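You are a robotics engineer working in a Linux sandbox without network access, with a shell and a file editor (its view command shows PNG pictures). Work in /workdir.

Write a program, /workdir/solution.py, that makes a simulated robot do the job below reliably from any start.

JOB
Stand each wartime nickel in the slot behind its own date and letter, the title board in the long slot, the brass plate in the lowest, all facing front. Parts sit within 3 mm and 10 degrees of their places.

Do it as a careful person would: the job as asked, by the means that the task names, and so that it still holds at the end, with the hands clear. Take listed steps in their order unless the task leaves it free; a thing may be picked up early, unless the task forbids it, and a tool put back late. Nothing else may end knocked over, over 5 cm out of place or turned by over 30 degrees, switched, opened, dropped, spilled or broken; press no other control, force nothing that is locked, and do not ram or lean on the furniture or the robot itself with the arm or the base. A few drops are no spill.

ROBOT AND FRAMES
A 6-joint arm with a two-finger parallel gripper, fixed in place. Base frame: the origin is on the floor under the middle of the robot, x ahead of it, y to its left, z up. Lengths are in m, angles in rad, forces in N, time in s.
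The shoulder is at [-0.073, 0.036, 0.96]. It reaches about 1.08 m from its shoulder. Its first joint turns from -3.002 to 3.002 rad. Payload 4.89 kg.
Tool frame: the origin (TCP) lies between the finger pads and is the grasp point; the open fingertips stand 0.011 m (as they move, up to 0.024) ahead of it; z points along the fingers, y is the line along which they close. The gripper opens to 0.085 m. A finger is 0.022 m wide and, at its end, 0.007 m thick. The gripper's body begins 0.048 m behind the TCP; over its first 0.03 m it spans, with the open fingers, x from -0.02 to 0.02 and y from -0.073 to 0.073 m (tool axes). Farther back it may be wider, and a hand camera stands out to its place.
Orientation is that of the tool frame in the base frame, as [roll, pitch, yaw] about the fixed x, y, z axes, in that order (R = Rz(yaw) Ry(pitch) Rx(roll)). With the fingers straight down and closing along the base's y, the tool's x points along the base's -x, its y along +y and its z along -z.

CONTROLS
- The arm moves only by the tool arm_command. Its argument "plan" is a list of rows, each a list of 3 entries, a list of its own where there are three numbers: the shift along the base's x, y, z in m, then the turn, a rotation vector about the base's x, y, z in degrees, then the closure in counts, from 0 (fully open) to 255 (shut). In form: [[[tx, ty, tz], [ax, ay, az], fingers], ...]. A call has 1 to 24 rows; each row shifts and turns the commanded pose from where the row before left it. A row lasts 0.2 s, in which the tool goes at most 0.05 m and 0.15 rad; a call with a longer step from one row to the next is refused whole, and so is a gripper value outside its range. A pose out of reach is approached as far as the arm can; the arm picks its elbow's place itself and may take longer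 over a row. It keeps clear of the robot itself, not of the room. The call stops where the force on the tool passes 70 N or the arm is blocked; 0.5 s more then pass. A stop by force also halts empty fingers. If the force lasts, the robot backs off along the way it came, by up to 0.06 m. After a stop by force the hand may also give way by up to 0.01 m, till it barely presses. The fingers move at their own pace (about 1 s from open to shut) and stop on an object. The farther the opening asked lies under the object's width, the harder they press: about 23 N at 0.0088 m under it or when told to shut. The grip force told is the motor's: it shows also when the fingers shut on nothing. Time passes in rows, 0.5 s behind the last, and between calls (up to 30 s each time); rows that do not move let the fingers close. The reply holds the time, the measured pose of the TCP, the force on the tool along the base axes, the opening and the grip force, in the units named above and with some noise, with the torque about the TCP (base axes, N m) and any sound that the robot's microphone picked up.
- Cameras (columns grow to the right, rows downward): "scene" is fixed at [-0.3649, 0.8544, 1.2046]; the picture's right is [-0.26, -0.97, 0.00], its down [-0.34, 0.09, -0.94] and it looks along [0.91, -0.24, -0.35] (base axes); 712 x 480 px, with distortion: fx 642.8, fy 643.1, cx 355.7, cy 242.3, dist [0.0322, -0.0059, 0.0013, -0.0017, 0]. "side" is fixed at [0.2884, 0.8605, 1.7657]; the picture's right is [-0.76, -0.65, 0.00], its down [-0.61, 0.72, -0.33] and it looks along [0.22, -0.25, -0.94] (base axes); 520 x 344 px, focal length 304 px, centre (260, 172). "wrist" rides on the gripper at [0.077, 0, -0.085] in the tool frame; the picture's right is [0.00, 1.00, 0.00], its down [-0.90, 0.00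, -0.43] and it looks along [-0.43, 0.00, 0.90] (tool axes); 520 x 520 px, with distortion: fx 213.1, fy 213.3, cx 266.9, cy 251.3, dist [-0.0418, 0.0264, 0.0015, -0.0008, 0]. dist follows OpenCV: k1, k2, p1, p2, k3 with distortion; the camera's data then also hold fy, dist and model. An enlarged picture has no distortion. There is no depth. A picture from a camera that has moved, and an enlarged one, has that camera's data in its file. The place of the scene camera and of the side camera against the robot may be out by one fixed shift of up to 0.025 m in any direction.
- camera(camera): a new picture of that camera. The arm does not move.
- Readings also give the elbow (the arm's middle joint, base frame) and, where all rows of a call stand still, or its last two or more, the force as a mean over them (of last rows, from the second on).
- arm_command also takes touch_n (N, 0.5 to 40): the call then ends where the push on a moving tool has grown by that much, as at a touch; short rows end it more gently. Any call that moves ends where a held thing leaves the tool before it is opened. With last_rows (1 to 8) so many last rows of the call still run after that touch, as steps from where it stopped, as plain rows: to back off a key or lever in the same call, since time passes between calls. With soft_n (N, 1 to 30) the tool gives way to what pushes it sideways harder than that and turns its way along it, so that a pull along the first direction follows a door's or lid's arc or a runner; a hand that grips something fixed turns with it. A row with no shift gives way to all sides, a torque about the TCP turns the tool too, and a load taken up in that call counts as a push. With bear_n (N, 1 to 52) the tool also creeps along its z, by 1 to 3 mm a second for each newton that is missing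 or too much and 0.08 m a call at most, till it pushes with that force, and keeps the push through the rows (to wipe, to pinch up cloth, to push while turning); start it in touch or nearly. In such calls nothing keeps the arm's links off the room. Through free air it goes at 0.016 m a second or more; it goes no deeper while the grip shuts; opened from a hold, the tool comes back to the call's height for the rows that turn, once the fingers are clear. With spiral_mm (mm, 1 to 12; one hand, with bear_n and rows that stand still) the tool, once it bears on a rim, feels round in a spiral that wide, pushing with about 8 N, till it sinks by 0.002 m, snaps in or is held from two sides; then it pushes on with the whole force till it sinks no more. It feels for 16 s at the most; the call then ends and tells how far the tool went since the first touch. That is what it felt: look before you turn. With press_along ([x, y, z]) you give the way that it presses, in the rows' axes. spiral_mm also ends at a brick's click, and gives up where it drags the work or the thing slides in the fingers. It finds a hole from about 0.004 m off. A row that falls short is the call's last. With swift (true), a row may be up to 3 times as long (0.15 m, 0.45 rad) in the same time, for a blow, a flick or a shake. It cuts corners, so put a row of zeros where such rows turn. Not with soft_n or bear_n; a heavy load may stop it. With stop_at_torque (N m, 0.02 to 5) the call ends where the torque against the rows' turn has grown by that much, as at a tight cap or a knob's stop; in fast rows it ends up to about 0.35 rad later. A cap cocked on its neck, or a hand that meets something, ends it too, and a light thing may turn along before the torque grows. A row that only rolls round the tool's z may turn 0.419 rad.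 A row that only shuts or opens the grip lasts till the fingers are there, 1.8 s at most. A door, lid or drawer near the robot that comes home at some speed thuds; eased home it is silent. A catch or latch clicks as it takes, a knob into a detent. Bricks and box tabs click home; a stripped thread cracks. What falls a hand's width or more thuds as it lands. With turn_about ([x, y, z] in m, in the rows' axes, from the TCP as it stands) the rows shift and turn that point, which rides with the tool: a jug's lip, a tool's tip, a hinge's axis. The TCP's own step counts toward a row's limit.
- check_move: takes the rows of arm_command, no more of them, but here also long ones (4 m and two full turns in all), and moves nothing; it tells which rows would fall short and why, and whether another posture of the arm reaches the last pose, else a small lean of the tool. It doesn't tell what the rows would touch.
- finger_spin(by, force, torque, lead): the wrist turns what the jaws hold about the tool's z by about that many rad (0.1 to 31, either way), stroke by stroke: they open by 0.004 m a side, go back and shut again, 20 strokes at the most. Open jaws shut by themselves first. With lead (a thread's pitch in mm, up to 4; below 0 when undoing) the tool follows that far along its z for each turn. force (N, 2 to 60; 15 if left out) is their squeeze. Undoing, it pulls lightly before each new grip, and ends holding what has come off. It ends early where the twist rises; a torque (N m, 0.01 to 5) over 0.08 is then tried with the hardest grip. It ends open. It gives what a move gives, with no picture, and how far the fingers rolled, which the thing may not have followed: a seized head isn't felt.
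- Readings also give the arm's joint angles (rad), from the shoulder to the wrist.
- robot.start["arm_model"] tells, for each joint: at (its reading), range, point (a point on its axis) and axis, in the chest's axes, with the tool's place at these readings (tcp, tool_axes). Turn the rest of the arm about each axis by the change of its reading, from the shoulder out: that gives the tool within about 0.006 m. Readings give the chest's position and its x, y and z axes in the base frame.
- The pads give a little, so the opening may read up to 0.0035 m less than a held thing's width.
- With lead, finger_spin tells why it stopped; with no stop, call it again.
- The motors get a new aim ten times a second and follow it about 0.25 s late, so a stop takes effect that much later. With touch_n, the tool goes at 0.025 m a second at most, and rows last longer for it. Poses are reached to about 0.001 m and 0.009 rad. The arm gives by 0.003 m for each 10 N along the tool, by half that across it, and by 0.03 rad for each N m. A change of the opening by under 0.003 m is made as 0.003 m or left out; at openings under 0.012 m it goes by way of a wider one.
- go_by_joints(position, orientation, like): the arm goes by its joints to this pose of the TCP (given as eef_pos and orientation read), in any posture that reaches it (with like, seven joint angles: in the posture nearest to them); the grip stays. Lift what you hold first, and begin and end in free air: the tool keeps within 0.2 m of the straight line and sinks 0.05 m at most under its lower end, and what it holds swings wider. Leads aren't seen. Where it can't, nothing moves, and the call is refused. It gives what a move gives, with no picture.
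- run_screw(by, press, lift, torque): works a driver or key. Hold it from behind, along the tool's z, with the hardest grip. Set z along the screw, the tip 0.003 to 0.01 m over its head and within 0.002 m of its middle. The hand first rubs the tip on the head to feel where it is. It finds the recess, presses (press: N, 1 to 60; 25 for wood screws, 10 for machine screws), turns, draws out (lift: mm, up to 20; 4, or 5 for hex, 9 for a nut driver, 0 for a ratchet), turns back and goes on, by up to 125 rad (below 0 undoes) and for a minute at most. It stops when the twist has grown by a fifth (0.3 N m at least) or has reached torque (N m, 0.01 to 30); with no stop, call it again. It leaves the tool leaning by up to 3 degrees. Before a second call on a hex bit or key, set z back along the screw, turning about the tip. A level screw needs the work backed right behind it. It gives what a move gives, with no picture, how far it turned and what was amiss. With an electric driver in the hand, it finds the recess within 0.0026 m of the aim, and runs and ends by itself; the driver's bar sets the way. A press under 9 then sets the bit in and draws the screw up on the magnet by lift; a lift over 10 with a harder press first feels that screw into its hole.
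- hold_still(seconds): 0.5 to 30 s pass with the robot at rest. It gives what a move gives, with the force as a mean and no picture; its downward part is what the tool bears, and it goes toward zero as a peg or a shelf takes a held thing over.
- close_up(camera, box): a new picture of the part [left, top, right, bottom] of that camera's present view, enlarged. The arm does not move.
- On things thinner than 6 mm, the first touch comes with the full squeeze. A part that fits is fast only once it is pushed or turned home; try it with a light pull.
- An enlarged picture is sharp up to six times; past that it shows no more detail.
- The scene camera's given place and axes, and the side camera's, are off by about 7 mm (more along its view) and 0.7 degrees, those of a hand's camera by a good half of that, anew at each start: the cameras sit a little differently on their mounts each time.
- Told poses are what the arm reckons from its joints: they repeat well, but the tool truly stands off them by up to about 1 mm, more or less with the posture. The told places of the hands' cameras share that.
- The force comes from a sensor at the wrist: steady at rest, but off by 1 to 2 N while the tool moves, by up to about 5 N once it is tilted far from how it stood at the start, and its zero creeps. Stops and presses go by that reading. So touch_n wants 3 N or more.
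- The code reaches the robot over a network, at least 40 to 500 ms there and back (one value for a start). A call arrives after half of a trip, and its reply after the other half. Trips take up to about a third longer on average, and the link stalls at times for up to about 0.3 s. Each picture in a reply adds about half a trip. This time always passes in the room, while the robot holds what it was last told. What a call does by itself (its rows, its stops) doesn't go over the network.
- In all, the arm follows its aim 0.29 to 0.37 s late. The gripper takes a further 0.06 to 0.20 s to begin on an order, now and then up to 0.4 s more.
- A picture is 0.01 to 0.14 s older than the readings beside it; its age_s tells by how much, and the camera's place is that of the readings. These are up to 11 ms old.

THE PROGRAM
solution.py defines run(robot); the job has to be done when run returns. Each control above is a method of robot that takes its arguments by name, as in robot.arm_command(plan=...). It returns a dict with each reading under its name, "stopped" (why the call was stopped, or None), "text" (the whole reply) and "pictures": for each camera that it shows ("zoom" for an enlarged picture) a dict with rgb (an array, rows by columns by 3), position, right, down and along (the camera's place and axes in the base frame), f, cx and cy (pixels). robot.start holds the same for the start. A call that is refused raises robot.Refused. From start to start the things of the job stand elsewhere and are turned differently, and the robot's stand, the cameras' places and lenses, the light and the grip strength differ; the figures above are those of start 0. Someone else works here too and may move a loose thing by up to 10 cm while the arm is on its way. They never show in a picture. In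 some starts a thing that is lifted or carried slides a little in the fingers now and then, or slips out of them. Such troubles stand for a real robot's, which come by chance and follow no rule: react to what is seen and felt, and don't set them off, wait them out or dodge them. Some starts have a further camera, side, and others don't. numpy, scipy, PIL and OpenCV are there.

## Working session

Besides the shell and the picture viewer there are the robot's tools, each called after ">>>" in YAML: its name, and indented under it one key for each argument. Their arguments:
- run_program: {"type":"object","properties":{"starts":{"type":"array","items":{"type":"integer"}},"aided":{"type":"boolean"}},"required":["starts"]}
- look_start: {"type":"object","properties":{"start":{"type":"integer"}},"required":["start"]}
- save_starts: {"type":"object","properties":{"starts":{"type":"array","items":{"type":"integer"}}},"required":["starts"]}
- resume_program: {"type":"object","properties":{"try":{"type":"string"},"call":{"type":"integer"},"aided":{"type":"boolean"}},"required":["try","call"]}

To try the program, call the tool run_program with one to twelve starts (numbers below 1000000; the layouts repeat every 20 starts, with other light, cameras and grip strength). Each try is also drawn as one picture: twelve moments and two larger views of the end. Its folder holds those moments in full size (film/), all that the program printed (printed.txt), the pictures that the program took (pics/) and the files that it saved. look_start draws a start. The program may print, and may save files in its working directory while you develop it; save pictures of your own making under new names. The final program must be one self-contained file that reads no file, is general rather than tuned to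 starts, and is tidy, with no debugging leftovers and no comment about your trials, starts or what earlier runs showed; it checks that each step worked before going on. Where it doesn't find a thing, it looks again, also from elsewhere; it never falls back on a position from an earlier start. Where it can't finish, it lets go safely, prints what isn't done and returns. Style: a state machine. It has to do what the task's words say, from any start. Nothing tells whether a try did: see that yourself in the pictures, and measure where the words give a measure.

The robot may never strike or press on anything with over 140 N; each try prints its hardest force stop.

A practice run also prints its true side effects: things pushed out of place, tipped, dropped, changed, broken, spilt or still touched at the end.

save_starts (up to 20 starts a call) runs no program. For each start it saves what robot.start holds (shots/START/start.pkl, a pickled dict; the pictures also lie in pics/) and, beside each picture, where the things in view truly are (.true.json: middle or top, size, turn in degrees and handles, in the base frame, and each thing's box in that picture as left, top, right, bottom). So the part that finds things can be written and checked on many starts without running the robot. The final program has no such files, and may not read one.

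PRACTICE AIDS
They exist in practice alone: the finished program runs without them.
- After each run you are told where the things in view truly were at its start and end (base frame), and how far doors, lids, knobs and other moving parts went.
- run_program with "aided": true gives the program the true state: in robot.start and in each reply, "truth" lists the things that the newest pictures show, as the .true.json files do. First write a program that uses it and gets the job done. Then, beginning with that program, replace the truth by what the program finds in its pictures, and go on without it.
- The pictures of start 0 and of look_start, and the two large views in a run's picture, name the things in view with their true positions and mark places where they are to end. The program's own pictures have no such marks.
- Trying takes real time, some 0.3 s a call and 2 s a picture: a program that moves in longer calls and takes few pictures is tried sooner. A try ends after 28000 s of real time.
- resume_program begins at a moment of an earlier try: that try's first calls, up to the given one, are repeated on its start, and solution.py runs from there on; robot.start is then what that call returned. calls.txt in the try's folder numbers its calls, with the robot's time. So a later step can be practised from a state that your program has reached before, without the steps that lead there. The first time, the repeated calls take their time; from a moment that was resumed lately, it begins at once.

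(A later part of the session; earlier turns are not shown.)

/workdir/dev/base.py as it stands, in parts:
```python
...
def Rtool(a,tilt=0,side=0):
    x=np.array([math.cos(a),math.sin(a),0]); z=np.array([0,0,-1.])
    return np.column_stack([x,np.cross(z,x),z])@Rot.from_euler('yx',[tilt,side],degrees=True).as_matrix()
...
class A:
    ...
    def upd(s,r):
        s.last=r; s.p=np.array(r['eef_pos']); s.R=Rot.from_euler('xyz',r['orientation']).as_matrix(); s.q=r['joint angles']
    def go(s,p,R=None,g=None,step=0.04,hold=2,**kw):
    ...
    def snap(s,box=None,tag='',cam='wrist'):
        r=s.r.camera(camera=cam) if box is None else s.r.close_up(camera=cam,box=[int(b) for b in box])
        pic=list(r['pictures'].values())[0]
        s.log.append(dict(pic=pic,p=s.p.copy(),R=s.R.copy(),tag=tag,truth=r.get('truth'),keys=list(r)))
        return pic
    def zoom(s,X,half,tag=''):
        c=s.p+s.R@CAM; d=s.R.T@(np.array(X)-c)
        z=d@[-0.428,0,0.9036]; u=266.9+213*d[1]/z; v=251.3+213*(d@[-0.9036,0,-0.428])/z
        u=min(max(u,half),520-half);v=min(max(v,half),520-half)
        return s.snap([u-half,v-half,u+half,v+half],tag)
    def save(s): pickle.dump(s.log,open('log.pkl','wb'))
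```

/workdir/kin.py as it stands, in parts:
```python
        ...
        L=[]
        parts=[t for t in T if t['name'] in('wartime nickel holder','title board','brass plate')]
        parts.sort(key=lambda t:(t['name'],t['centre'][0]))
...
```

View /workdir/m.png

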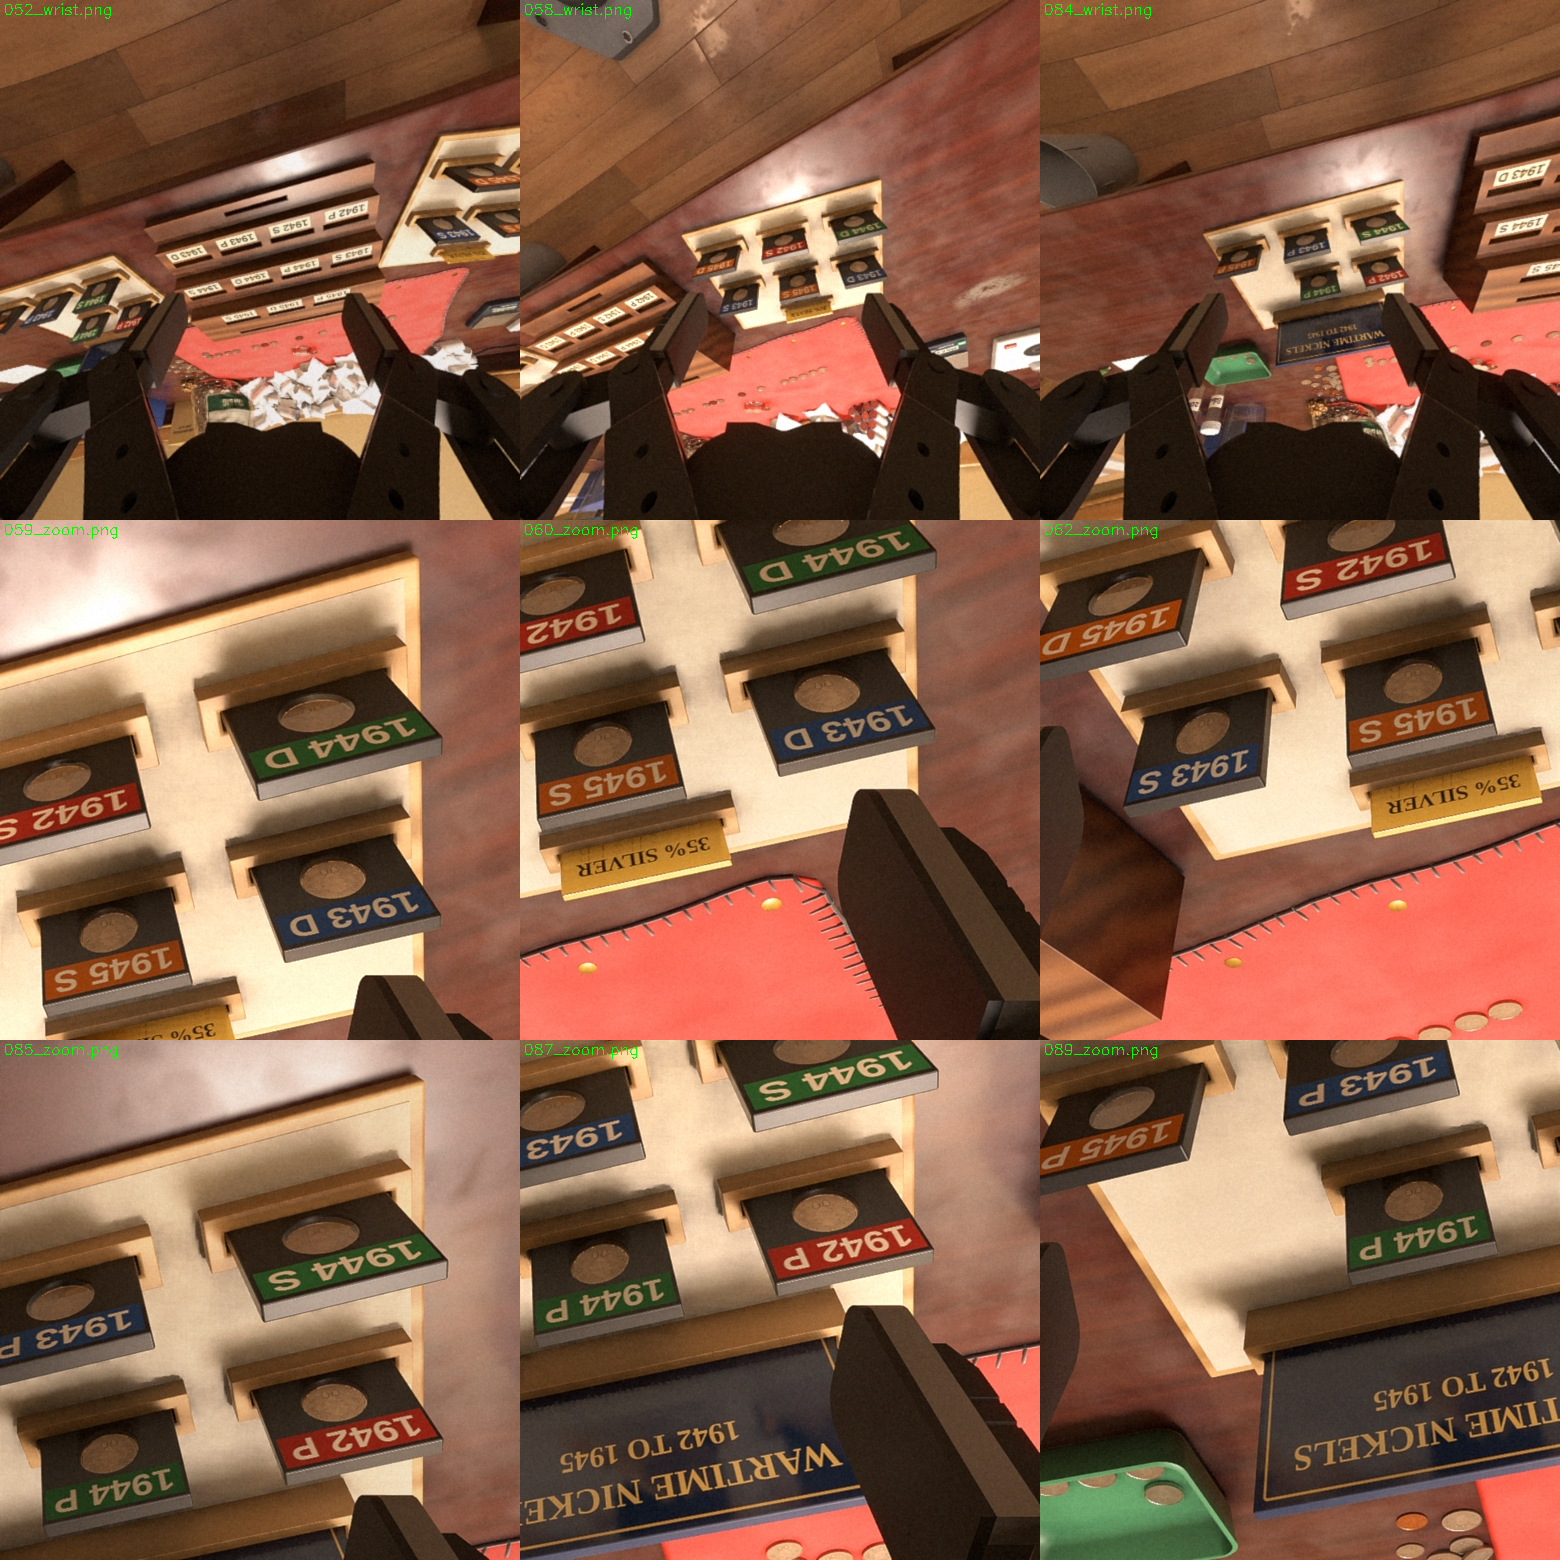

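```bash
cd /workdir; cat > dev/geo.py <<'E'
import numpy as np, cv2, pickle, math
from scipy.spatial.transform import Rotation as Rot
from scipy.optimize import least_squares
from scipy.ndimage import map_coordinates
def frame(yaw):
    a=math.radians(yaw); return np.array([[math.cos(a),-math.sin(a),0],[math.sin(a),math.cos(a),0],[0,0,1]])
def cam(pic,he=np.zeros(6)):
    Rc=np.column_stack([pic['right'],pic['down'],pic['along']]); U,_,V=np.linalg.svd(Rc); Rc=U@V
    return Rc@Rot.from_rotvec(he[3:6]).as_matrix(), pic['position']+Rc@he[:3]
def proj(pic,X,he=np.zeros(6)):
    Rc,c=cam(pic,he); q=(X-c)@Rc; x=q[...,0]/q[...,2]; y=q[...,1]/q[...,2]
    if 'dist' in pic:
        k1,k2,p1,p2,k3=pic['dist']; r=x*x+y*y; k=1+r*(k1+r*k2)
        x,y=x*k+2*p1*x*y+p2*(r+2*x*x),y*k+p1*(r+2*y*y)+2*p2*x*y
    return np.stack([pic['cx']+pic['f']*x,pic['cy']+pic.get('fy',pic['f'])*y],-1)-0.5
def rect(pic,o,u,v,us,vs,he):
    X=o+us[None,:,None]*u+vs[:,None,None]*v; m=proj(pic,X,he).astype(np.float32)
    ok=(m>0).all(-1)&(m<519).all(-1)
    return cv2.remap(pic['rgb'],m[...,0],m[...,1],cv2.INTER_CUBIC),ok
E
cat > dev/fit1.py <<'E'
from geo import *
L=[l for l in pickle.load(open('../runs/004_start15/log.pkl','rb')) if l['tag']=='stand']
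c0=np.array([0.55,0.483,0.76]);
# blobs
obs=[]
for i,l in enumerate(L):
    p=l['pic']
    if 'dist' in p: continue
    g=p['rgb'][...,1].astype(np.uint8); m=(cv2.GaussianBlur(g,(0,0),1)>205).astype(np.uint8)
    cs,_=cv2.findContours(m,cv2.RETR_EXTERNAL,cv2.CHAIN_APPROX_NONE)
    for c in cs:
        if cv2.contourArea(c)<1500 or c.min()<3 or c.max()>516: continue
        ap=cv2.approxPolyDP(c,5,True)
        if len(ap)!=4: continue
        Rc,e=cam(p); d=np.c_[(ap[:,0]+0.5-[p['cx'],p['cy']])/p['f'],np.ones(4)]@Rc.T
        X=e+d*((0.81-e[2])/d[:,2])[:,None]; q=(X-c0)@frame(-46)
        if i<5: print(i,np.round(q.mean(0)*1000),np.round(np.ptp(q,axis=0)*1000))
        obs.append((i,ap[:,0].astype(float),q))
def model(P):
    C=[]
    for r,n in enumerate((4,4,3)):
        for k in range(n):
            x=(k-(n-1)/2)*P[0]; y=P[1+r]; z=P[4+r]
            C.append([[x+a*P[7]/2,y+b*P[8]/2,z] for a,b in((-1,-1),(1,-1),(1,1),(-1,1))])
    return np.array(C)
P0=np.array([.062,-.05,-.008,.034,.03,.05,.07,.047,.016])
def world(x): return model(x[:9])@frame(-46+x[9]).T+c0+[x[10],0,0]@frame(-46).T
def res(x,A):
    W=world(x); return np.concatenate([(proj(L[i]['pic'],W[k],x[11:])-uv).ravel() for i,k,uv in A])
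x=np.r_[P0,0,0,np.zeros(6)]
for it in range(3):
    W=world(x);A=[]
    for i,uv,q in obs:
        pr=proj(L[i]['pic'],W,x[11:]); d=np.linalg.norm(pr.mean(1)-uv.mean(0),axis=1); k=d.argmin()
        if d[k]>45: continue
        o=[np.linalg.norm((uv-uv.mean(0))-(a-pr[k].mean(0)),axis=1).argmin() for a in pr[k]]
        if len(set(o))==4: A.append((i,k,uv[o]))
    s=least_squares(res,x,args=(A,),loss='soft_l1',x_scale='jac'); x=s.x
    print(len(A),np.std(s.fun),np.round(x*1000,2))
# edge refinement
def edges(x):
    W=world(x);E=[]
    for i,l in enumerate(L):
        p=l['pic']
        if 'dist' in p: continue
        g=p['rgb'][...,1].astype(float)
        for k in range(11):
            pr=proj(p,W[k],x[11:])
            if pr.min()<8 or pr.max()>511: continue
            if not any(a[0]==i and a[1]==k for a in A): continue
            for e in range(4):
                a,b=pr[e],pr[(e+1)%4]; t=(b-a)/np.linalg.norm(b-a); n=np.array([-t[1],t[0]])
                if n@(a-pr.mean(0))<0:n=-n
                for f in(0.3,0.7):
                    ss=np.arange(-4,4.01,.25); pts=a+(f+np.linspace(-.15,.15,9))[:,None,None]*(b-a)+ss[None,:,None]*n
                    pf=map_coordinates(g,[pts[...,1],pts[...,0]],order=1).mean(0); gr=np.clip(-np.gradient(pf),0,None); gr=np.clip(gr-gr.max()*.3,0,None)
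                    E.append((i,k,e,f,a+f*(b-a)+n*(gr@ss/gr.sum()),n))
    return E
def res2(x,E):
    W=world(x); PR={i:proj(L[i]['pic'],W,x[11:17]) for i in set(e[0] for e in E)}
    return np.array([(PR[i][k,e]*(1-f)+f*PR[i][k,(e+1)%4]-q)@n for i,k,e,f,q,n in E])
for it in range(2):
    E=edges(x); s=least_squares(res2,x,args=(E,),loss='soft_l1',f_scale=.5,x_scale='jac'); x=s.x
    print(len(E),np.std(s.fun),np.round(x*1000,2))
print({i:round(float(np.std([r for r,e in zip(s.fun,E) if e[0]==i])),2) for i in set(e[0] for e in E)})
np.save('x15.npy',x)
E
cd dev; python3 fit1.py
```

```text
1 [-94. -14.  50.] [46. 15.  0.]
1 [-30. -14.  50.] [47. 15.  0.]
1 [-87. -61.  50.] [43. 14.  0.]
2 [-30. -14.  50.] [47. 15.  0.]
2 [-94. -14.  50.] [46. 15.  0.]
3 [ 35. -13.  50.] [47. 15.  0.]
3 [ 99. -13.  50.] [47. 15.  0.]
4 [72. 43. 50.] [51. 17.  0.]
4 [ 99. -13.  50.] [46. 15.  0.]
4 [ 35. -13.  50.] [47. 15.  0.]
98 0.9945468531579961 [ 6.3000e+01 -6.0760e+01 -1.2780e+01  3.5260e+01  3.1390e+01  5.1540e+01
  7.1500e+01  4.5210e+01  1.4300e+01  3.6483e+02  6.4000e-01  3.4000e-01
 -1.9500e+00  4.6300e+00 -5.2200e+00  4.8700e+00  6.2000e-01]
101 0.9949142693613756 [ 6.3000e+01 -6.0740e+01 -1.2780e+01  3.5260e+01  3.1380e+01  5.1580e+01
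  7.1540e+01  4.5230e+01  1.4300e+01  3.5771e+02  6.5000e-01  3.4000e-01
 -1.8300e+00  4.5600e+00 -4.8200e+00  4.8500e+00  6.8000e-01]
101 0.9949142692046473 [ 6.3000e+01 -6.0740e+01 -1.2780e+01  3.5260e+01  3.1380e+01  5.1580e+01
  7.1540e+01  4.5230e+01  1.4300e+01  3.5771e+02  6.5000e-01  3.4000e-01
 -1.8300e+00  4.5600e+00 -4.8200e+00  4.8500e+00  6.8000e-01]
792 0.38683091038319034 [ 63.02 -60.74 -12.77  35.19  31.42  51.54  71.66  46.13  15.15 356.92
   0.65   0.44  -1.61   4.55  -3.96   4.4    0.96]
784 0.40803520995404213 [ 63.01 -60.74 -12.77  35.18  31.54  51.69  71.82  46.13  15.16 356.46
   0.65   0.46  -1.52   4.43  -3.83   4.32   0.97]
{1: 0.46, 2: 0.49, 3: 0.29, 4: 0.22, 6: 0.4, 7: 0.63, 8: 0.42, 9: 0.37, 11: 0.48, 12: 0.41, 13: 0.47, 14: 0.66, 16: 0.27, 17: 0.15, 18: 0.17, 19: 0.12, 21: 0.32, 22: 0.3, 23: 0.31, 24: 0.32, 26: 0.22, 27: 0.13, 28: 0.49, 29: 0.41, 31: 0.62, 32: 0.41, 33: 0.29, 34: 0.33, 36: 0.24, 37: 0.45, 38: 0.37, 39: 0.48}
```

```bash
cd /workdir/dev; cat > rect1.py <<'E'
from geo import *
L=[l for l in pickle.load(open('../runs/004_start15/log.pkl','rb')) if l['tag']=='stand']
x=np.load('x15.npy');he=x[11:];F=frame(-46+x[9]);c=np.array([0.55,0.483,0.76])+[x[10],0,0]@frame(-46).T
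us=np.arange(-.14,.14,.0002)+.0001;vs=np.arange(.11,-.11,-.0002)-.0001
out=np.zeros((len(vs),len(us),3),np.uint8)
for z,y0,y1 in((.0154,-.11,-.072),(.0313,-.072,-.024),(.0514,-.024,.024),(.0715,.024,.11)):
    sel=(vs>y0)&(vs<=y1); S=[]
    for l in L[:5]+L[10:15]+L[20:25]+L[30:35]:
        if 'dist' in l['pic']: continue
        im,ok=rect(l['pic'],c+[0,0,z],F[:,0],F[:,1],us,vs[sel],he); im=im.astype(np.float32); im[~ok]=np.nan; S.append(im)
    out[sel]=np.nan_to_num(np.nanmean(S,0))
out=(255*(out/255.)**.7).astype(np.uint8)
for k in range(-140,141,10):
    u=int((k+140)*5);cv2.line(out,(u,0),(u,8),(0,255,0));cv2.putText(out,str(k),(u-10,20),0,.35,(0,255,0))
for k in range(-110,111,10):
    v=int((110-k)*5);cv2.line(out,(0,v),(8,v),(0,255,0));cv2.putText(out,str(k),(10,v+3),0,.35,(0,255,0))
cv2.imwrite('../m.png',out[...,::-1])
E
python3 rect1.py 2>/dev/null
```

```text
(no output)
```

View /workdir/m.png

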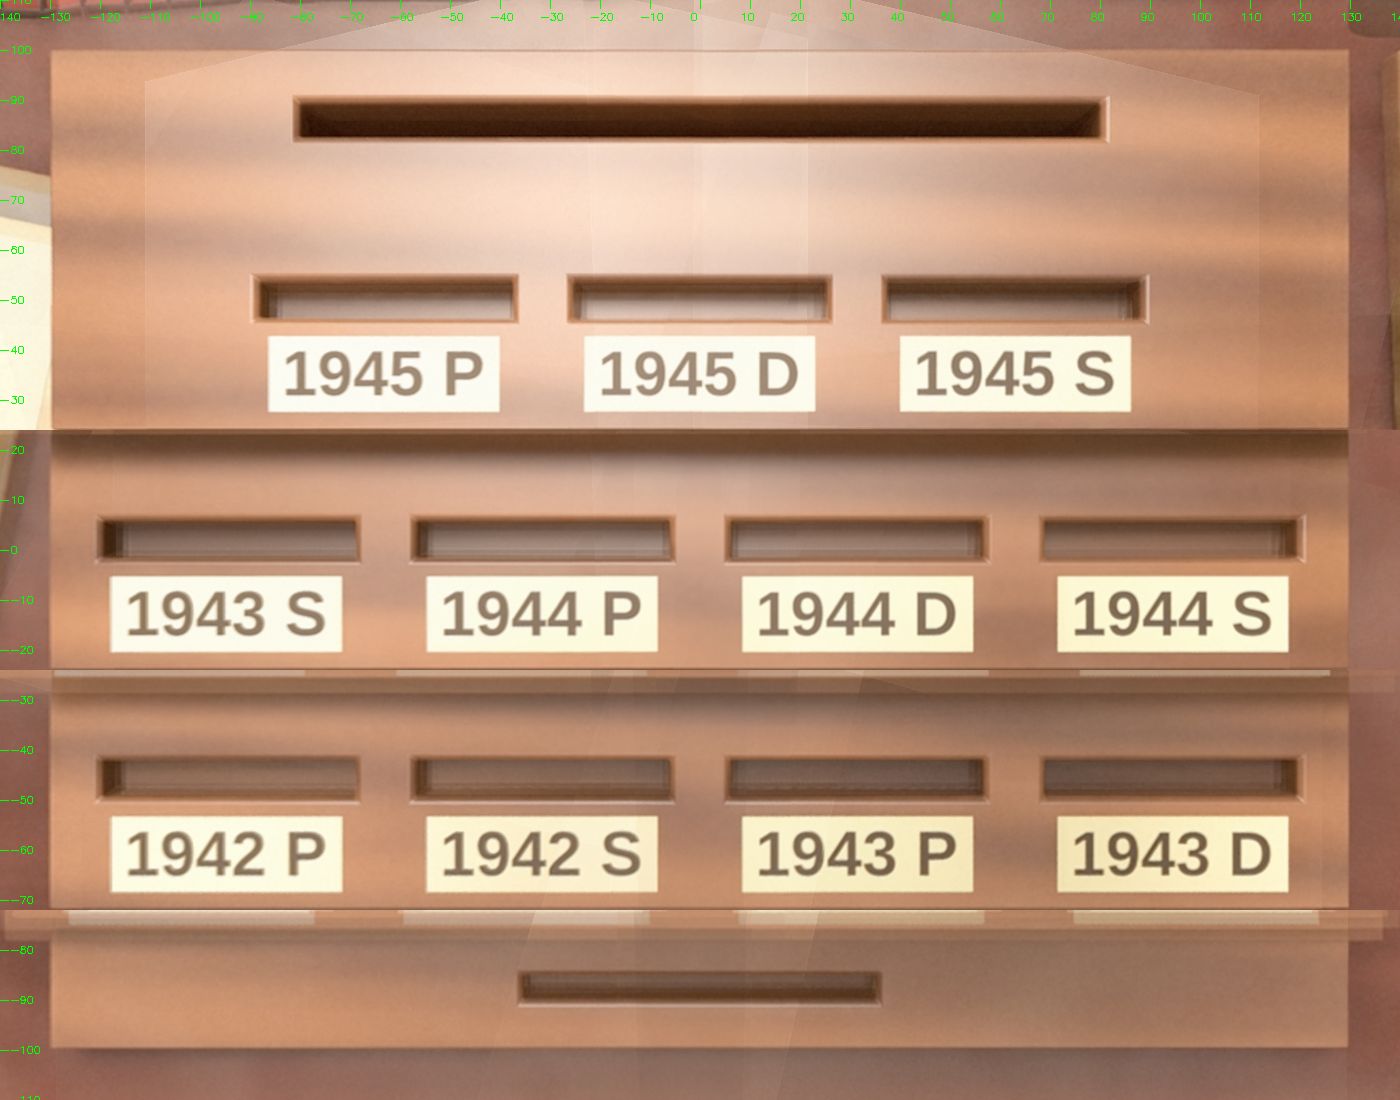

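```bash
cd /workdir/dev; cat > rect2.py <<'E'
from geo import *
LL=pickle.load(open('../runs/004_start15/log.pkl','rb'))
x=np.load('x15.npy');he=x[11:]
outs=[]
for tag,cc,yaw,z in(('brass plate',[0.357,0.704],-58,.778),('title board',[0.792,0.281],-43,.778)):
    L=[l for l in LL if l['tag']==tag]
    F=frame(yaw);c=np.array([*cc,0])
    us=np.arange(-.13,.13,.0004)+.0002;vs=np.arange(.11,-.11,-.0004)-.0002
    S=[]
    for l in L[5:10]:
        if 'dist' in l['pic']: continue
        im,ok=rect(l['pic'],c+[0,0,z],F[:,0],F[:,1],us,vs,he); im=im.astype(np.float32); im[~ok]=np.nan; S.append(im)
    out=np.nan_to_num(np.nanmean(S,0)).astype(np.uint8)
    for k in range(-120,121,20):
        u=int((k+130)*2.5);cv2.line(out,(u,0),(u,8),(0,255,0));cv2.putText(out,str(k),(u-10,20),0,.35,(0,255,0))
    for k in range(-100,101,20):
        v=int((110-k)*2.5);cv2.line(out,(0,v),(8,v),(0,255,0));cv2.putText(out,str(k),(10,v+3),0,.35,(0,255,0))
    outs.append(out)
top=np.hstack(outs)
fs=[]
def face(tag,idx,c,yaw,w,h,t):
    L=[l for l in LL if l['tag']==tag];F=frame(yaw)
    us=np.arange(-w/2-.004,w/2+.004,.0002)+.0001;vs=np.arange(.047,-.047,-.0002)-.0001
    im,ok=rect(L[idx]['pic'],np.array(c)-F[:,1]*t/2,F[:,0],F[:,2],us,vs,he)
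    for a in(-1,1):
        for b in(-1,1): cv2.circle(im,(int((a*w/2+w/2+.004)*5000),int((.047-b*h/2)*5000)),2,(0,255,0),-1)
    fs.append(im)
face('brass plate',1,[.259,.736,.793],-58,.05,.05,.006)
face('brass plate',4,[0.416, 0.741, 0.782],-58,.07,.028,.004)
face('title board',4,[0.84, 0.332, 0.81],-43,.16,.085,.006)
bot=np.hstack(fs)
W=max(top.shape[1],bot.shape[1])
cv2.imwrite('../m.png',np.vstack([np.pad(a,((0,0),(0,W-a.shape[1]),(0,0))) for a in(top,bot)])[...,::-1])
E
python3 rect2.py 2>/dev/null
```

```text
(no output)
```

View /workdir/m.png

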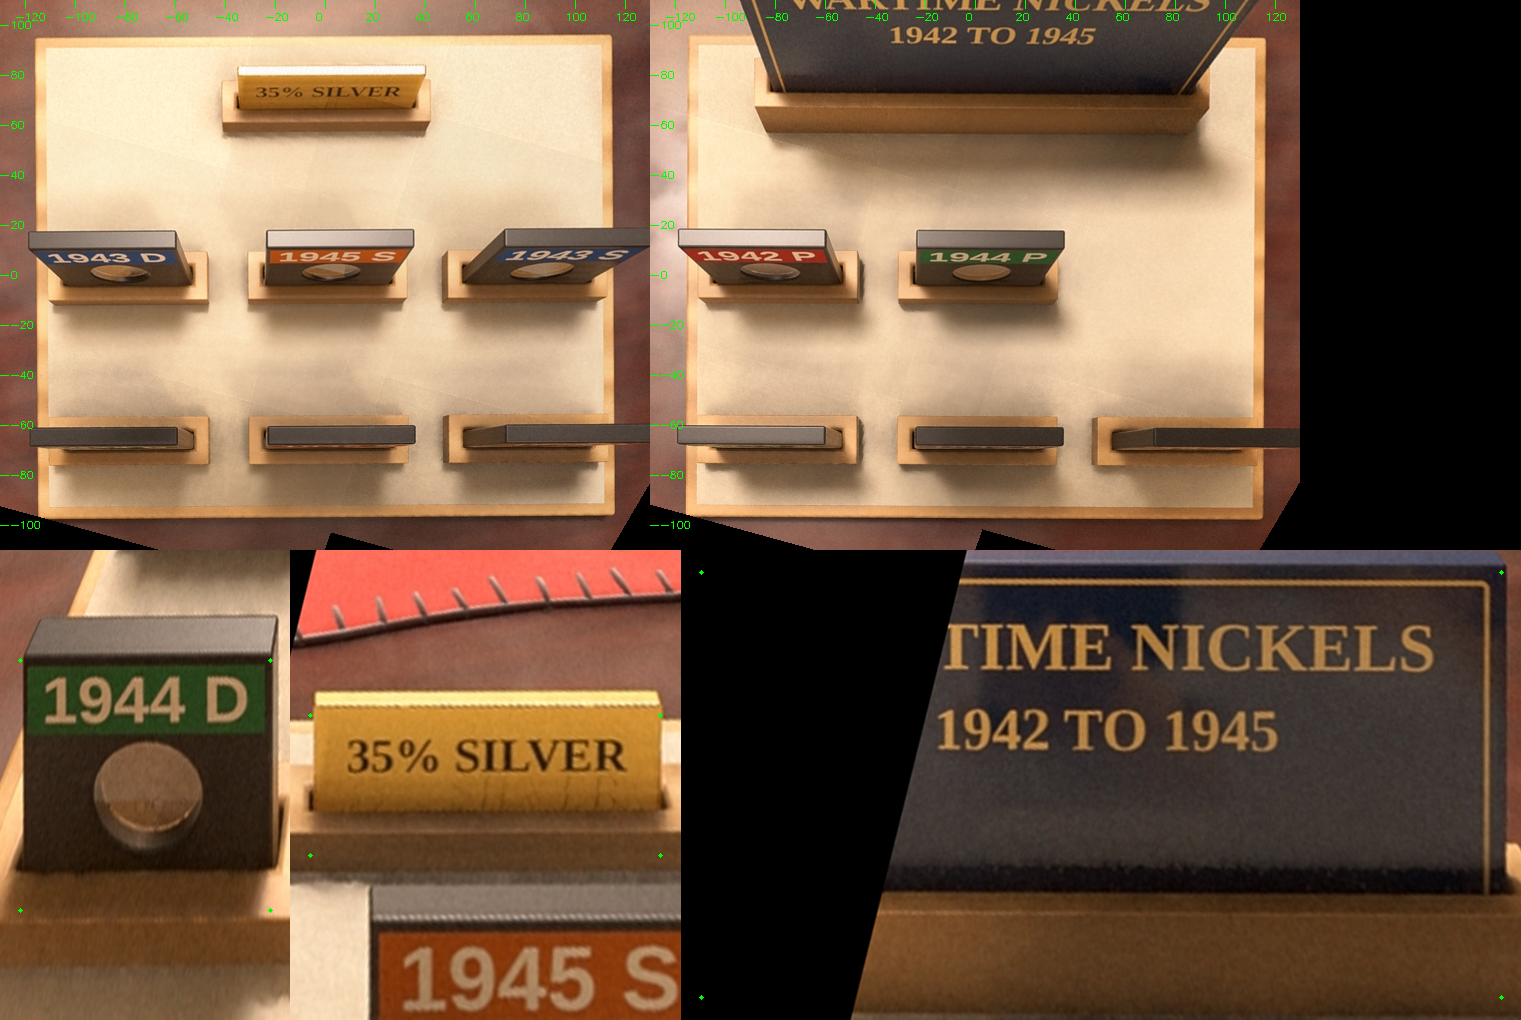

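```bash
cd /workdir; cat dev/base.py - > solution.py <<'E'
def cnt(w): return int(round(255*(1-w/0.0853)))
def run(robot):
    a=A(robot); T=robot.start['truth']
    c=np.array([0.55,0.483,0.76])+[.00065,0,0]@frame(-46).T; F=frame(-45.64); ys=math.radians(-45.64)
    def job(p,yaw,top,slot,kind,w0,w1,zt,tag):
        y=math.radians(yaw); p=np.array([*p,top+zt]); da=0 if kind=='face' else -math.pi/2
        R=Rtool(y+da)
        a.go(p+[0,0,.09],R,g=cnt(w0)); a.go(p+[0,0,.035]); a.go(p,step=.01)
        a.snap([200,170,340,310],tag)
        a.go(p,g=cnt(w1),hold=3)
        a.go(p+[0,0,.02],step=.005); a.go([p[0],p[1],.93])
        a.snap(None,tag);a.snap([200,170,340,310],tag)
        if tag=='h1': a.snap([300,0,600,240],tag,'scene')
        R=Rtool(ys+da); q=c+F@np.array(slot)+[0,0,top-.768+zt]
        a.go([q[0],q[1],.93],R); a.go(q+[0,0,.01]); a.go(q+[0,0,.005],hold=4)
        a.snap([200,170,340,310],tag)
        r=a.go(q-[0,0,.03],step=.003,hold=0,touch_n=5)
        print('depth',q[2]-a.p[2])
        r=robot.hold_still(seconds=.5); a.upd(r); print(r['force'],r['moment'],'depth',q[2]-a.p[2])
        a.go(a.cp,g=cnt(w0),hold=2)
        a.go(a.cp+[0,0,.04],step=.01); a.go([q[0],q[1],.95]); a.snap(None,tag)
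    try:
        job([0.689,0.287],-43,.818,[.0945,.0022,.05],'face',.018,0,-.002,'h1')
        job([0.747,0.233],-43,.818,[.0315,-.0458,.03],'edge',.060,.04,.008,'h2')
        job([0.84,0.332],-43,.853,[0,.0861,.07],'face',.018,0,-.002,'t')
        job([0.416,0.741],-58,.796,[0,-.0877,.014],'edge',.080,.06,.002,'b')
        R=Rtool(ys+math.radians(70)); a.go(c+F@[0,.13,.2],R); a.snap(None,'back');a.zoom(c+F@[0.03,0.03,.08],100,'back')
    finally: a.save()
E
```

```text
(no output)
```

>>> run_program:
  starts: [15]
  aided: true

```text
start 15: the program ran to its end; ended at 133 s after 85 calls; force stops 0; side effects: none; picture: runs/005_start15/film.png
truly, at the start (base frame, m): stepped coin stand middle [0.55, 0.483, 0.795], turned -46.0 degrees; wartime nickel holder middle [0.734, 0.335, 0.793], turned -43.0 degrees; wartime nickel holder middle [0.302, 0.668, 0.793], turned -58.0 degrees; wartime nickel holder middle [0.747, 0.233, 0.793], turned -43.0 degrees; wartime nickel holder middle [0.314, 0.771, 0.793], turned -58.0 degrees; wartime nickel holder middle [0.4, 0.636, 0.793], turned -58.0 degrees; wartime nickel holder middle [0.792, 0.281, 0.793], turned -43.0 degrees; wartime nickel holder middle [0.259, 0.736, 0.793], turned -58.0 degrees; wartime nickel holder middle [0.689, 0.287, 0.793], turned -43.0 degrees; wartime nickel holder middle [0.805, 0.178, 0.793], turned -43.0 degrees; wartime nickel holder middle [0.344, 0.601, 0.793], turned -58.0 degrees; wartime nickel holder middle [0.357, 0.704, 0.793], turned -58.0 degrees; title board middle [0.84, 0.332, 0.81], turned -43.0 degrees; brass plate middle [0.416, 0.741, 0.782], turned -58.0 degrees
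truly, at the end (base frame, m): stepped coin stand middle [0.55, 0.483, 0.795], turned -46.0 degrees; wartime nickel holder middle [0.734, 0.335, 0.793], turned -43.0 degrees; wartime nickel holder middle [0.302, 0.668, 0.793], turned -58.0 degrees; wartime nickel holder middle [0.747, 0.233, 0.793], turned -43.0 degrees; wartime nickel holder middle [0.314, 0.771, 0.793], turned -58.0 degrees; wartime nickel holder middle [0.4, 0.636, 0.793], turned -58.0 degrees; wartime nickel holder middle [0.792, 0.281, 0.793], turned -43.0 degrees; wartime nickel holder middle [0.259, 0.736, 0.793], turned -58.0 degrees; wartime nickel holder middle [0.689, 0.287, 0.793], turned -43.0 degrees; wartime nickel holder middle [0.805, 0.178, 0.793], turned -43.0 degrees; wartime nickel holder middle [0.344, 0.601, 0.793], turned -58.0 degrees; wartime nickel holder middle [0.357, 0.704, 0.793], turned -58.0 degrees; title board middle [0.84, 0.332, 0.81], turned -43.0 degrees; brass plate middle [0.416, 0.741, 0.782], turned -58.0 degrees; second nickel board middle [0.794, 0.282, 0.774], turned -43.0 degrees; nickel middle [1.039, 0.276, 0.765], turned -45.0 degrees
0.1  54.92] F [-0.1, 0.4, -0.3] w 0.0 31.5 None q 0.796 2.889
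go t=80.5 err [ 132.7 -324.2   41.9] [ 0.46 -0.45 56.99] F [0.0, -0.6, 0.2] w 0.0 31.7 None q 1.278 3.061
go t=81.8 err [ 133.2 -324.6   42.4] [ 0.61 -0.38 56.98] F [0.4, -0.5, 0.9] w 0.0 31.5 None q 1.286 3.06
go t=83.4 err [ 133.2 -324.7   42.2] [ 0.61 -0.38 56.98] F [-0.1, -0.4, 0.9] w 0.0 31.4 None q 1.295 3.06
go t=86.5 err [ 133.1 -324.7   42.6] [ 0.61 -0.38 56.98] F [-0.7, -0.1, 0.4] w 0.0 31.2 None q 1.344 3.06
depth -0.012599999999999945
[-0.3, -0.1, 0.5] [0.0, -0.03, 0.01] depth -0.012699999999999934
go t=89.4 err [ 133.1 -324.7   42.6] [ 0.61 -0.38 56.98] F [-0.6, -0.5, 0.6] w 0.018 0.1 None q 1.344 3.06
go t=91.5 err [ 133.2 -324.7   42.4] [ 0.61 -0.38 56.98] F [-0.2, -0.7, -0.6] w 0.018 0.0 None q 1.286 3.06
go t=92.7 err [ 133.1 -324.8   42.3] [ 0.61 -0.38 56.98] F [0.0, -0.3, -0.1] w 0.018 0.0 None q 1.243 3.06
go t=101.1 err [ 134.3 -325.2   42. ] [-0.67 -0.69 56.96] F [1.0, 0.1, 0.3] w 0.08 0.0 None q 1.609 -1.056
go t=102.5 err [ 134.7 -324.8   42. ] [-0.67 -0.69 56.9 ] F [-0.5, -0.3, 0.4] w 0.08 0.0 None q 1.669 -1.054
go t=104.4 err [ 134.6 -325.    41.5] [-0.67 -0.69 56.9 ] F [0.4, 0.1, -0.1] w 0.08 0.1 None q 1.698 -1.054
go t=106.3 err [ 134.6 -324.    41.7] [-0.67 -0.69 56.9 ] F [0.5, 0.3, 0.5] w 0.06 0.1 None q 1.696 -1.052
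go t=108.3 err [ 134.2 -324.4   41.3] [-0.67 -0.69 56.9 ] F [-0.1, -0.1, -0.3] w 0.06 0.0 None q 1.682 -1.052
go t=110.0 err [ 134.5 -324.    41.3] [-0.67 -0.69 56.9 ] F [-0.3, 0.0, 0.1] w 0.06 0.0 None q 1.55 -1.054
go t=113.0 err [ 134.4 -324.4   41. ] [-0.16 -0.92 56.74] F [0.3, -0.1, 0.5] w 0.06 0.2 None q 1.775 -1.834
go t=114.7 err [ 134.7 -324.6   41.6] [-0.16 -0.92 56.74] F [0.1, -0.1, 0.0] w 0.06 0.0 None q 1.915 -1.834
go t=116.3 err [ 134.7 -324.7   41.5] [-0.16 -0.92 56.74] F [-0.4, 0.0, 0.8] w 0.06 0.1 None q 1.92 -1.834
go t=119.4 err [ 134.7 -324.7   41.3] [-0.16 -0.92 56.74] F [0.4, 0.0, 0.5] w 0.06 0.1 None q 1.944 -1.834
depth -0.011299999999999977
[0.2, 0.0, 0.5] [0.0, 0.04, 0.01] depth -0.011299999999999977
go t=122.1 err [ 134.6 -324.7   41.3] [-0.16 -0.93 57.26] F [0.2, -0.4, 0.3] w 0.08 0.1 None q 1.944 -1.843
go t=124.2 err [ 135.1 -324.5   41.6] [-0.16 -0.93 57.26] F [-0.6, 0.2, -0.1] w 0.08 0.0 None q 1.913 -1.843
go t=126.0 err [ 134.4 -324.3   41.5] [-0.16 -0.93 57.26] F [0.4, 0.7, -0.1] w 0.08 0.1 None q 1.744 -1.843
go t=132.9 err [ 133.8 -323.8   41.3] [ 0.48  0.43 56.94] F [-0.5, -0.1, 0.0] w 0.08 0.0 None q 1.038 1.88
```

```bash
cd /workdir; head -8 runs/005_start15/printed.txt | cut -c1-160; cat > dev/lastlog.py <<'E'
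import sys,pickle,cv2,numpy as np
L=pickle.load(open(sys.argv[1]+'/log.pkl','rb')); idx=eval(sys.argv[2]); nc=int(sys.argv[3]); sz=int(sys.argv[4]) if len(sys.argv)>4 else 400
ims=[]
for i in idx:
    im=cv2.resize((255*(L[i]['pic']['rgb']/255.)**.7).astype(np.uint8),(sz,sz),interpolation=cv2.INTER_AREA); cv2.putText(im,f"{i} {L[i]['tag']}",(3,14),0,.5,(0,255,0));ims.append(im)
while len(ims)%nc: ims.append(ims[0]*0)
cv2.imwrite('/workdir/m.png',np.vstack([np.hstack(ims[i:i+nc]) for i in range(0,len(ims),nc)])[...,::-1])
E
```

```text
go t=5.9 err [ -31.  -109.9   44. ] [ 0.41 -0.   51.48] F [0.4, -0.7, 0.3] w 0.018 0.0 None q 1.634 3.061
go t=7.3 err [ -31.2 -110.1   43.9] [ 0.41 -0.   51.48] F [-0.5, 0.7, 0.5] w 0.018 0.1 None q 1.703 3.061
go t=9.2 err [ -31.1 -109.9   43.5] [ 0.41 -0.   51.48] F [0.4, -0.4, 0.4] w 0.018 0.1 None q 1.737 3.061
go t=11.1 err [ -31.1 -109.9   43.5] [ 0.41 -0.   51.48] F [0.0, -0.4, 0.2] w 0.0 29.4 None q 1.737 3.061
go t=13.2 err [ -31.3 -109.9   43.9] [ 0.41 -0.   51.48] F [-0.6, -0.1, -0.3] w 0.0 29.7 None q 1.719 3.061
go t=14.8 err [ -31.5 -109.9   43.3] [ 0.41 -0.   51.48] F [-0.4, -0.2, 0.1] w 0.0 29.2 None q 1.6 3.061
go t=15.9 err [  34.1 -231.5   43.3] [ 4.700e-01 -3.000e-02  5.463e+01] F [0.6, 0.0, 0.5] w 0.0 29.0 None q 1.611 3.067
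go t=17.4 err [  33.6 -231.5   43.9] [ 0.49 -0.16 55.15] F [-0.2, -0.1, 0.1] w 0.0 29.8 None q 1.696 3.058
```

```bash
cd /workdir
cat > dev/base.py <<'E'
import numpy as np, pickle, time, math
from scipy.spatial.transform import Rotation as Rot
def frame(yaw):
    a=math.radians(yaw); return np.array([[math.cos(a),-math.sin(a),0],[math.sin(a),math.cos(a),0],[0,0,1]])
def Rtool(a,tilt=0,side=0):
    x=np.array([math.cos(a),math.sin(a),0]); z=np.array([0,0,-1.])
    return np.column_stack([x,np.cross(z,x),z])@Rot.from_euler('yx',[tilt,side],degrees=True).as_matrix()
CAM=np.array([0.077,0,-0.085])
B=np.array([0.06,0,0.96]);A2=0.425;A3=0.392;D4=0.134;D5=0.1;D6=0.242
def ik(p,R):
    z=R[:,2];W=p-D6*z-B
    q1=math.atan2(W[1],W[0])-math.asin(min(1,D4/math.hypot(W[0],W[1])))
    e=np.array([math.cos(q1),math.sin(q1),0]); n=np.array([-e[1],e[0],0])
    u=np.cross(n,z)*-1; u/=np.linalg.norm(u)
    P=W-D5*u
    return A2+A3-math.hypot(P@e,P[2]),q1,math.atan2(np.cross(-u,R[:,0])@z,-u@R[:,0])
def split(R):
    z=R[:,2]; ax=np.cross([0,0,-1.],z); n=np.linalg.norm(ax); t=ax/max(n,1e-9)*math.atan2(n,-z[2])
    x=Rot.from_rotvec(-t).apply(R[:,0]); return t,math.atan2(x[1],x[0])
class A:
    def __init__(s,robot):
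        s.r=robot; s.g=0; s.log=[]; s.upd(robot.start); s.cp=s.p.copy(); s.cR=s.R.copy()
    def upd(s,r):
        s.last=r; s.p=np.array(r['eef_pos']); s.R=Rot.from_euler('xyz',r['orientation']).as_matrix(); s.q=r['joint angles']
    def go(s,p,R=None,g=None,step=0.04,hold=2,**kw):
        R=s.cR if R is None else R; p=np.array(p,float)
        if g is not None: s.g=g
        t0,y0=split(s.cR); t1,y1=split(R); m0,a0,r0=ik(s.cp,s.cR); m1,a1,r1=ik(p,R)
        assert m1>0 and abs(r1)<3.03,(m1,r1)
        want=(a1-a0)-(r1-r0); dy=y1-y0; dy+=2*math.pi*round((want-dy)/(2*math.pi))
        d=p-s.cp
        n=max(1,int(math.ceil(max(np.linalg.norm(d)/step,(abs(dy)+np.linalg.norm(t1-t0))/0.14))))
        Rs=[Rot.from_rotvec(t0+(t1-t0)*f).as_matrix()@Rtool(y0+dy*f) for f in np.linspace(0,1,n+1)]
        rows=[[list(d/n),list(np.degrees(Rot.from_matrix(b@a.T).as_rotvec())),s.g] for a,b in zip(Rs,Rs[1:])]+[[[0,0,0],[0,0,0],s.g]]*hold
        for i in range(0,len(rows),24):
            r=s.r.arm_command(plan=rows[i:i+24],**kw); s.upd(r)
            if r['stopped']: break
        s.cp=p; s.cR=R; s.say(r)
        if r['stopped']: print(r['text']); s.cp=s.p.copy(); s.cR=s.R.copy()
        return r
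    def say(s,r):
        print('t=%.1f e'%r['time'],np.round((s.p-s.cp)*1000,1),np.round(np.degrees(Rot.from_matrix(s.R@s.cR.T).as_rotvec()),2),'F',r['force'],'w',r['grip_width'],r['finger_force'],r['stopped'] or '')
    def snap(s,box=None,tag='',cam='wrist'):
        r=s.r.camera(camera=cam) if box is None else s.r.close_up(camera=cam,box=[int(b) for b in box])
        pic=list(r['pictures'].values())[0]
        s.log.append(dict(pic=pic,p=s.p.copy(),R=s.R.copy(),tag=tag,truth=r.get('truth'),keys=list(r),w=s.last['grip_width']))
        return pic
    def zoom(s,X,half,tag=''):
        c=s.p+s.R@CAM; d=s.R.T@(np.array(X)-c)
        z=d@[-0.428,0,0.9036]; u=266.9+213*d[1]/z; v=251.3+213*(d@[-0.9036,0,-0.428])/z
        u=min(max(u,half),520-half);v=min(max(v,half),520-half)
        return s.snap([u-half,v-half,u+half,v+half],tag)
    def save(s): pickle.dump(s.log,open('log.pkl','wb')); print('\n'*3+'.'*2000)
E
python3 - <<'E'
s=open('/workdir/solution.py').read(); s=s[s.index('def cnt'):]
s=s.replace("    try:\n","""    try:
        a.go([.6,.3,1.0],Rtool(-.75),hold=0)
        for i in range(4): a.upd(robot.hold_still(seconds=.5)); a.say(a.last)
        for i in range(3): a.go(a.cp,hold=0)
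        for i in range(5): a.go(a.cp+[.0004,0,0],hold=0)
        for i in range(5): a.go(a.cp-[.0004,0,0],hold=0)
""")
open('/workdir/solution.py','w').write(open('/workdir/dev/base.py').read()+s)
E
```

```text
(no output)
```

>>> run_program:
  starts: [15]
  aided: true

```text
start 15: the program ran to its end; ended at 128 s after 98 calls; force stops 0; side effects: none; picture: runs/006_start15/film.png
truly, at the start (base frame, m): stepped coin stand middle [0.55, 0.483, 0.795], turned -46.0 degrees; wartime nickel holder middle [0.734, 0.335, 0.793], turned -43.0 degrees; wartime nickel holder middle [0.302, 0.668, 0.793], turned -58.0 degrees; wartime nickel holder middle [0.747, 0.233, 0.793], turned -43.0 degrees; wartime nickel holder middle [0.314, 0.771, 0.793], turned -58.0 degrees; wartime nickel holder middle [0.4, 0.636, 0.793], turned -58.0 degrees; wartime nickel holder middle [0.792, 0.281, 0.793], turned -43.0 degrees; wartime nickel holder middle [0.259, 0.736, 0.793], turned -58.0 degrees; wartime nickel holder middle [0.689, 0.287, 0.793], turned -43.0 degrees; wartime nickel holder middle [0.805, 0.178, 0.793], turned -43.0 degrees; wartime nickel holder middle [0.344, 0.601, 0.793], turned -58.0 degrees; wartime nickel holder middle [0.357, 0.704, 0.793], turned -58.0 degrees; title board middle [0.84, 0.332, 0.81], turned -43.0 degrees; brass plate middle [0.416, 0.741, 0.782], turned -58.0 degrees
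truly, at the end (base frame, m): stepped coin stand middle [0.55, 0.483, 0.795], turned -46.0 degrees; wartime nickel holder middle [0.734, 0.335, 0.793], turned -43.0 degrees; wartime nickel holder middle [0.302, 0.668, 0.793], turned -58.0 degrees; wartime nickel holder middle [0.54, 0.428, 0.806], turned -46.0 degrees; wartime nickel holder middle [0.314, 0.771, 0.793], turned -58.0 degrees; wartime nickel holder middle [0.4, 0.636, 0.793], turned -58.0 degrees; wartime nickel holder middle [0.792, 0.28, 0.793], turned -43.0 degrees; wartime nickel holder middle [0.259, 0.736, 0.793], turned -58.0 degrees; wartime nickel holder middle [0.618, 0.417, 0.826], turned -46.0 degrees; wartime nickel holder middle [0.805, 0.178, 0.793], turned -43.0 degrees; wartime nickel holder middle [0.344, 0.601, 0.793], turned -58.0 degrees; wartime nickel holder middle [0.357, 0.704, 0.793], turned -58.0 degrees; title board middle [0.611, 0.544, 0.854], turned -46.0 degrees; brass plate middle [0.488, 0.422, 0.78], turned -45.0 degrees; nickel middle [0.785, 0.701, 0.763], turned -35.0 degrees; nickel middle [0.741, 0.74, 0.763], turned -45.0 degrees
rce on the tool changed by as much as was asked; the commanded pose now lies on the row's line, as far along as the tool got
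depth 0.002100000000000102
[-0.1, -0.6, 0.7] [0.03, 0.04, -0.01] depth 0.002100000000000102
t=118.8 e [0. 0. 0.] [0. 0. 0.] F [0.4, -0.7, 0.5] w 0.08 0.0 
t=120.9 e [-0.3  0.1  0. ] [0. 0. 0.] F [0.4, -0.4, 0.0] w 0.08 0.1 
t=122.5 e [-0.3 -0.4 -0.2] [0. 0. 0.] F [0.1, 0.4, 0.3] w 0.08 0.1 
t=127.6 e [-0.2 -0.2  0. ] [-0.31  0.18 -0.35] F [-1.0, -0.2, 0.4] w 0.08 0.0 



................................................................................................................................................................................................................................................................................................................................................................................................................................................................................................................................................................................................................................................................................................................................................................................................................................................................................................................................................................................................................................................................................................................................................................................................................................................................................................................................................................................................................................................................................................................................................................................................................................................................................................................................................................................................................................................................................................................................................................................................................................................................................
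```

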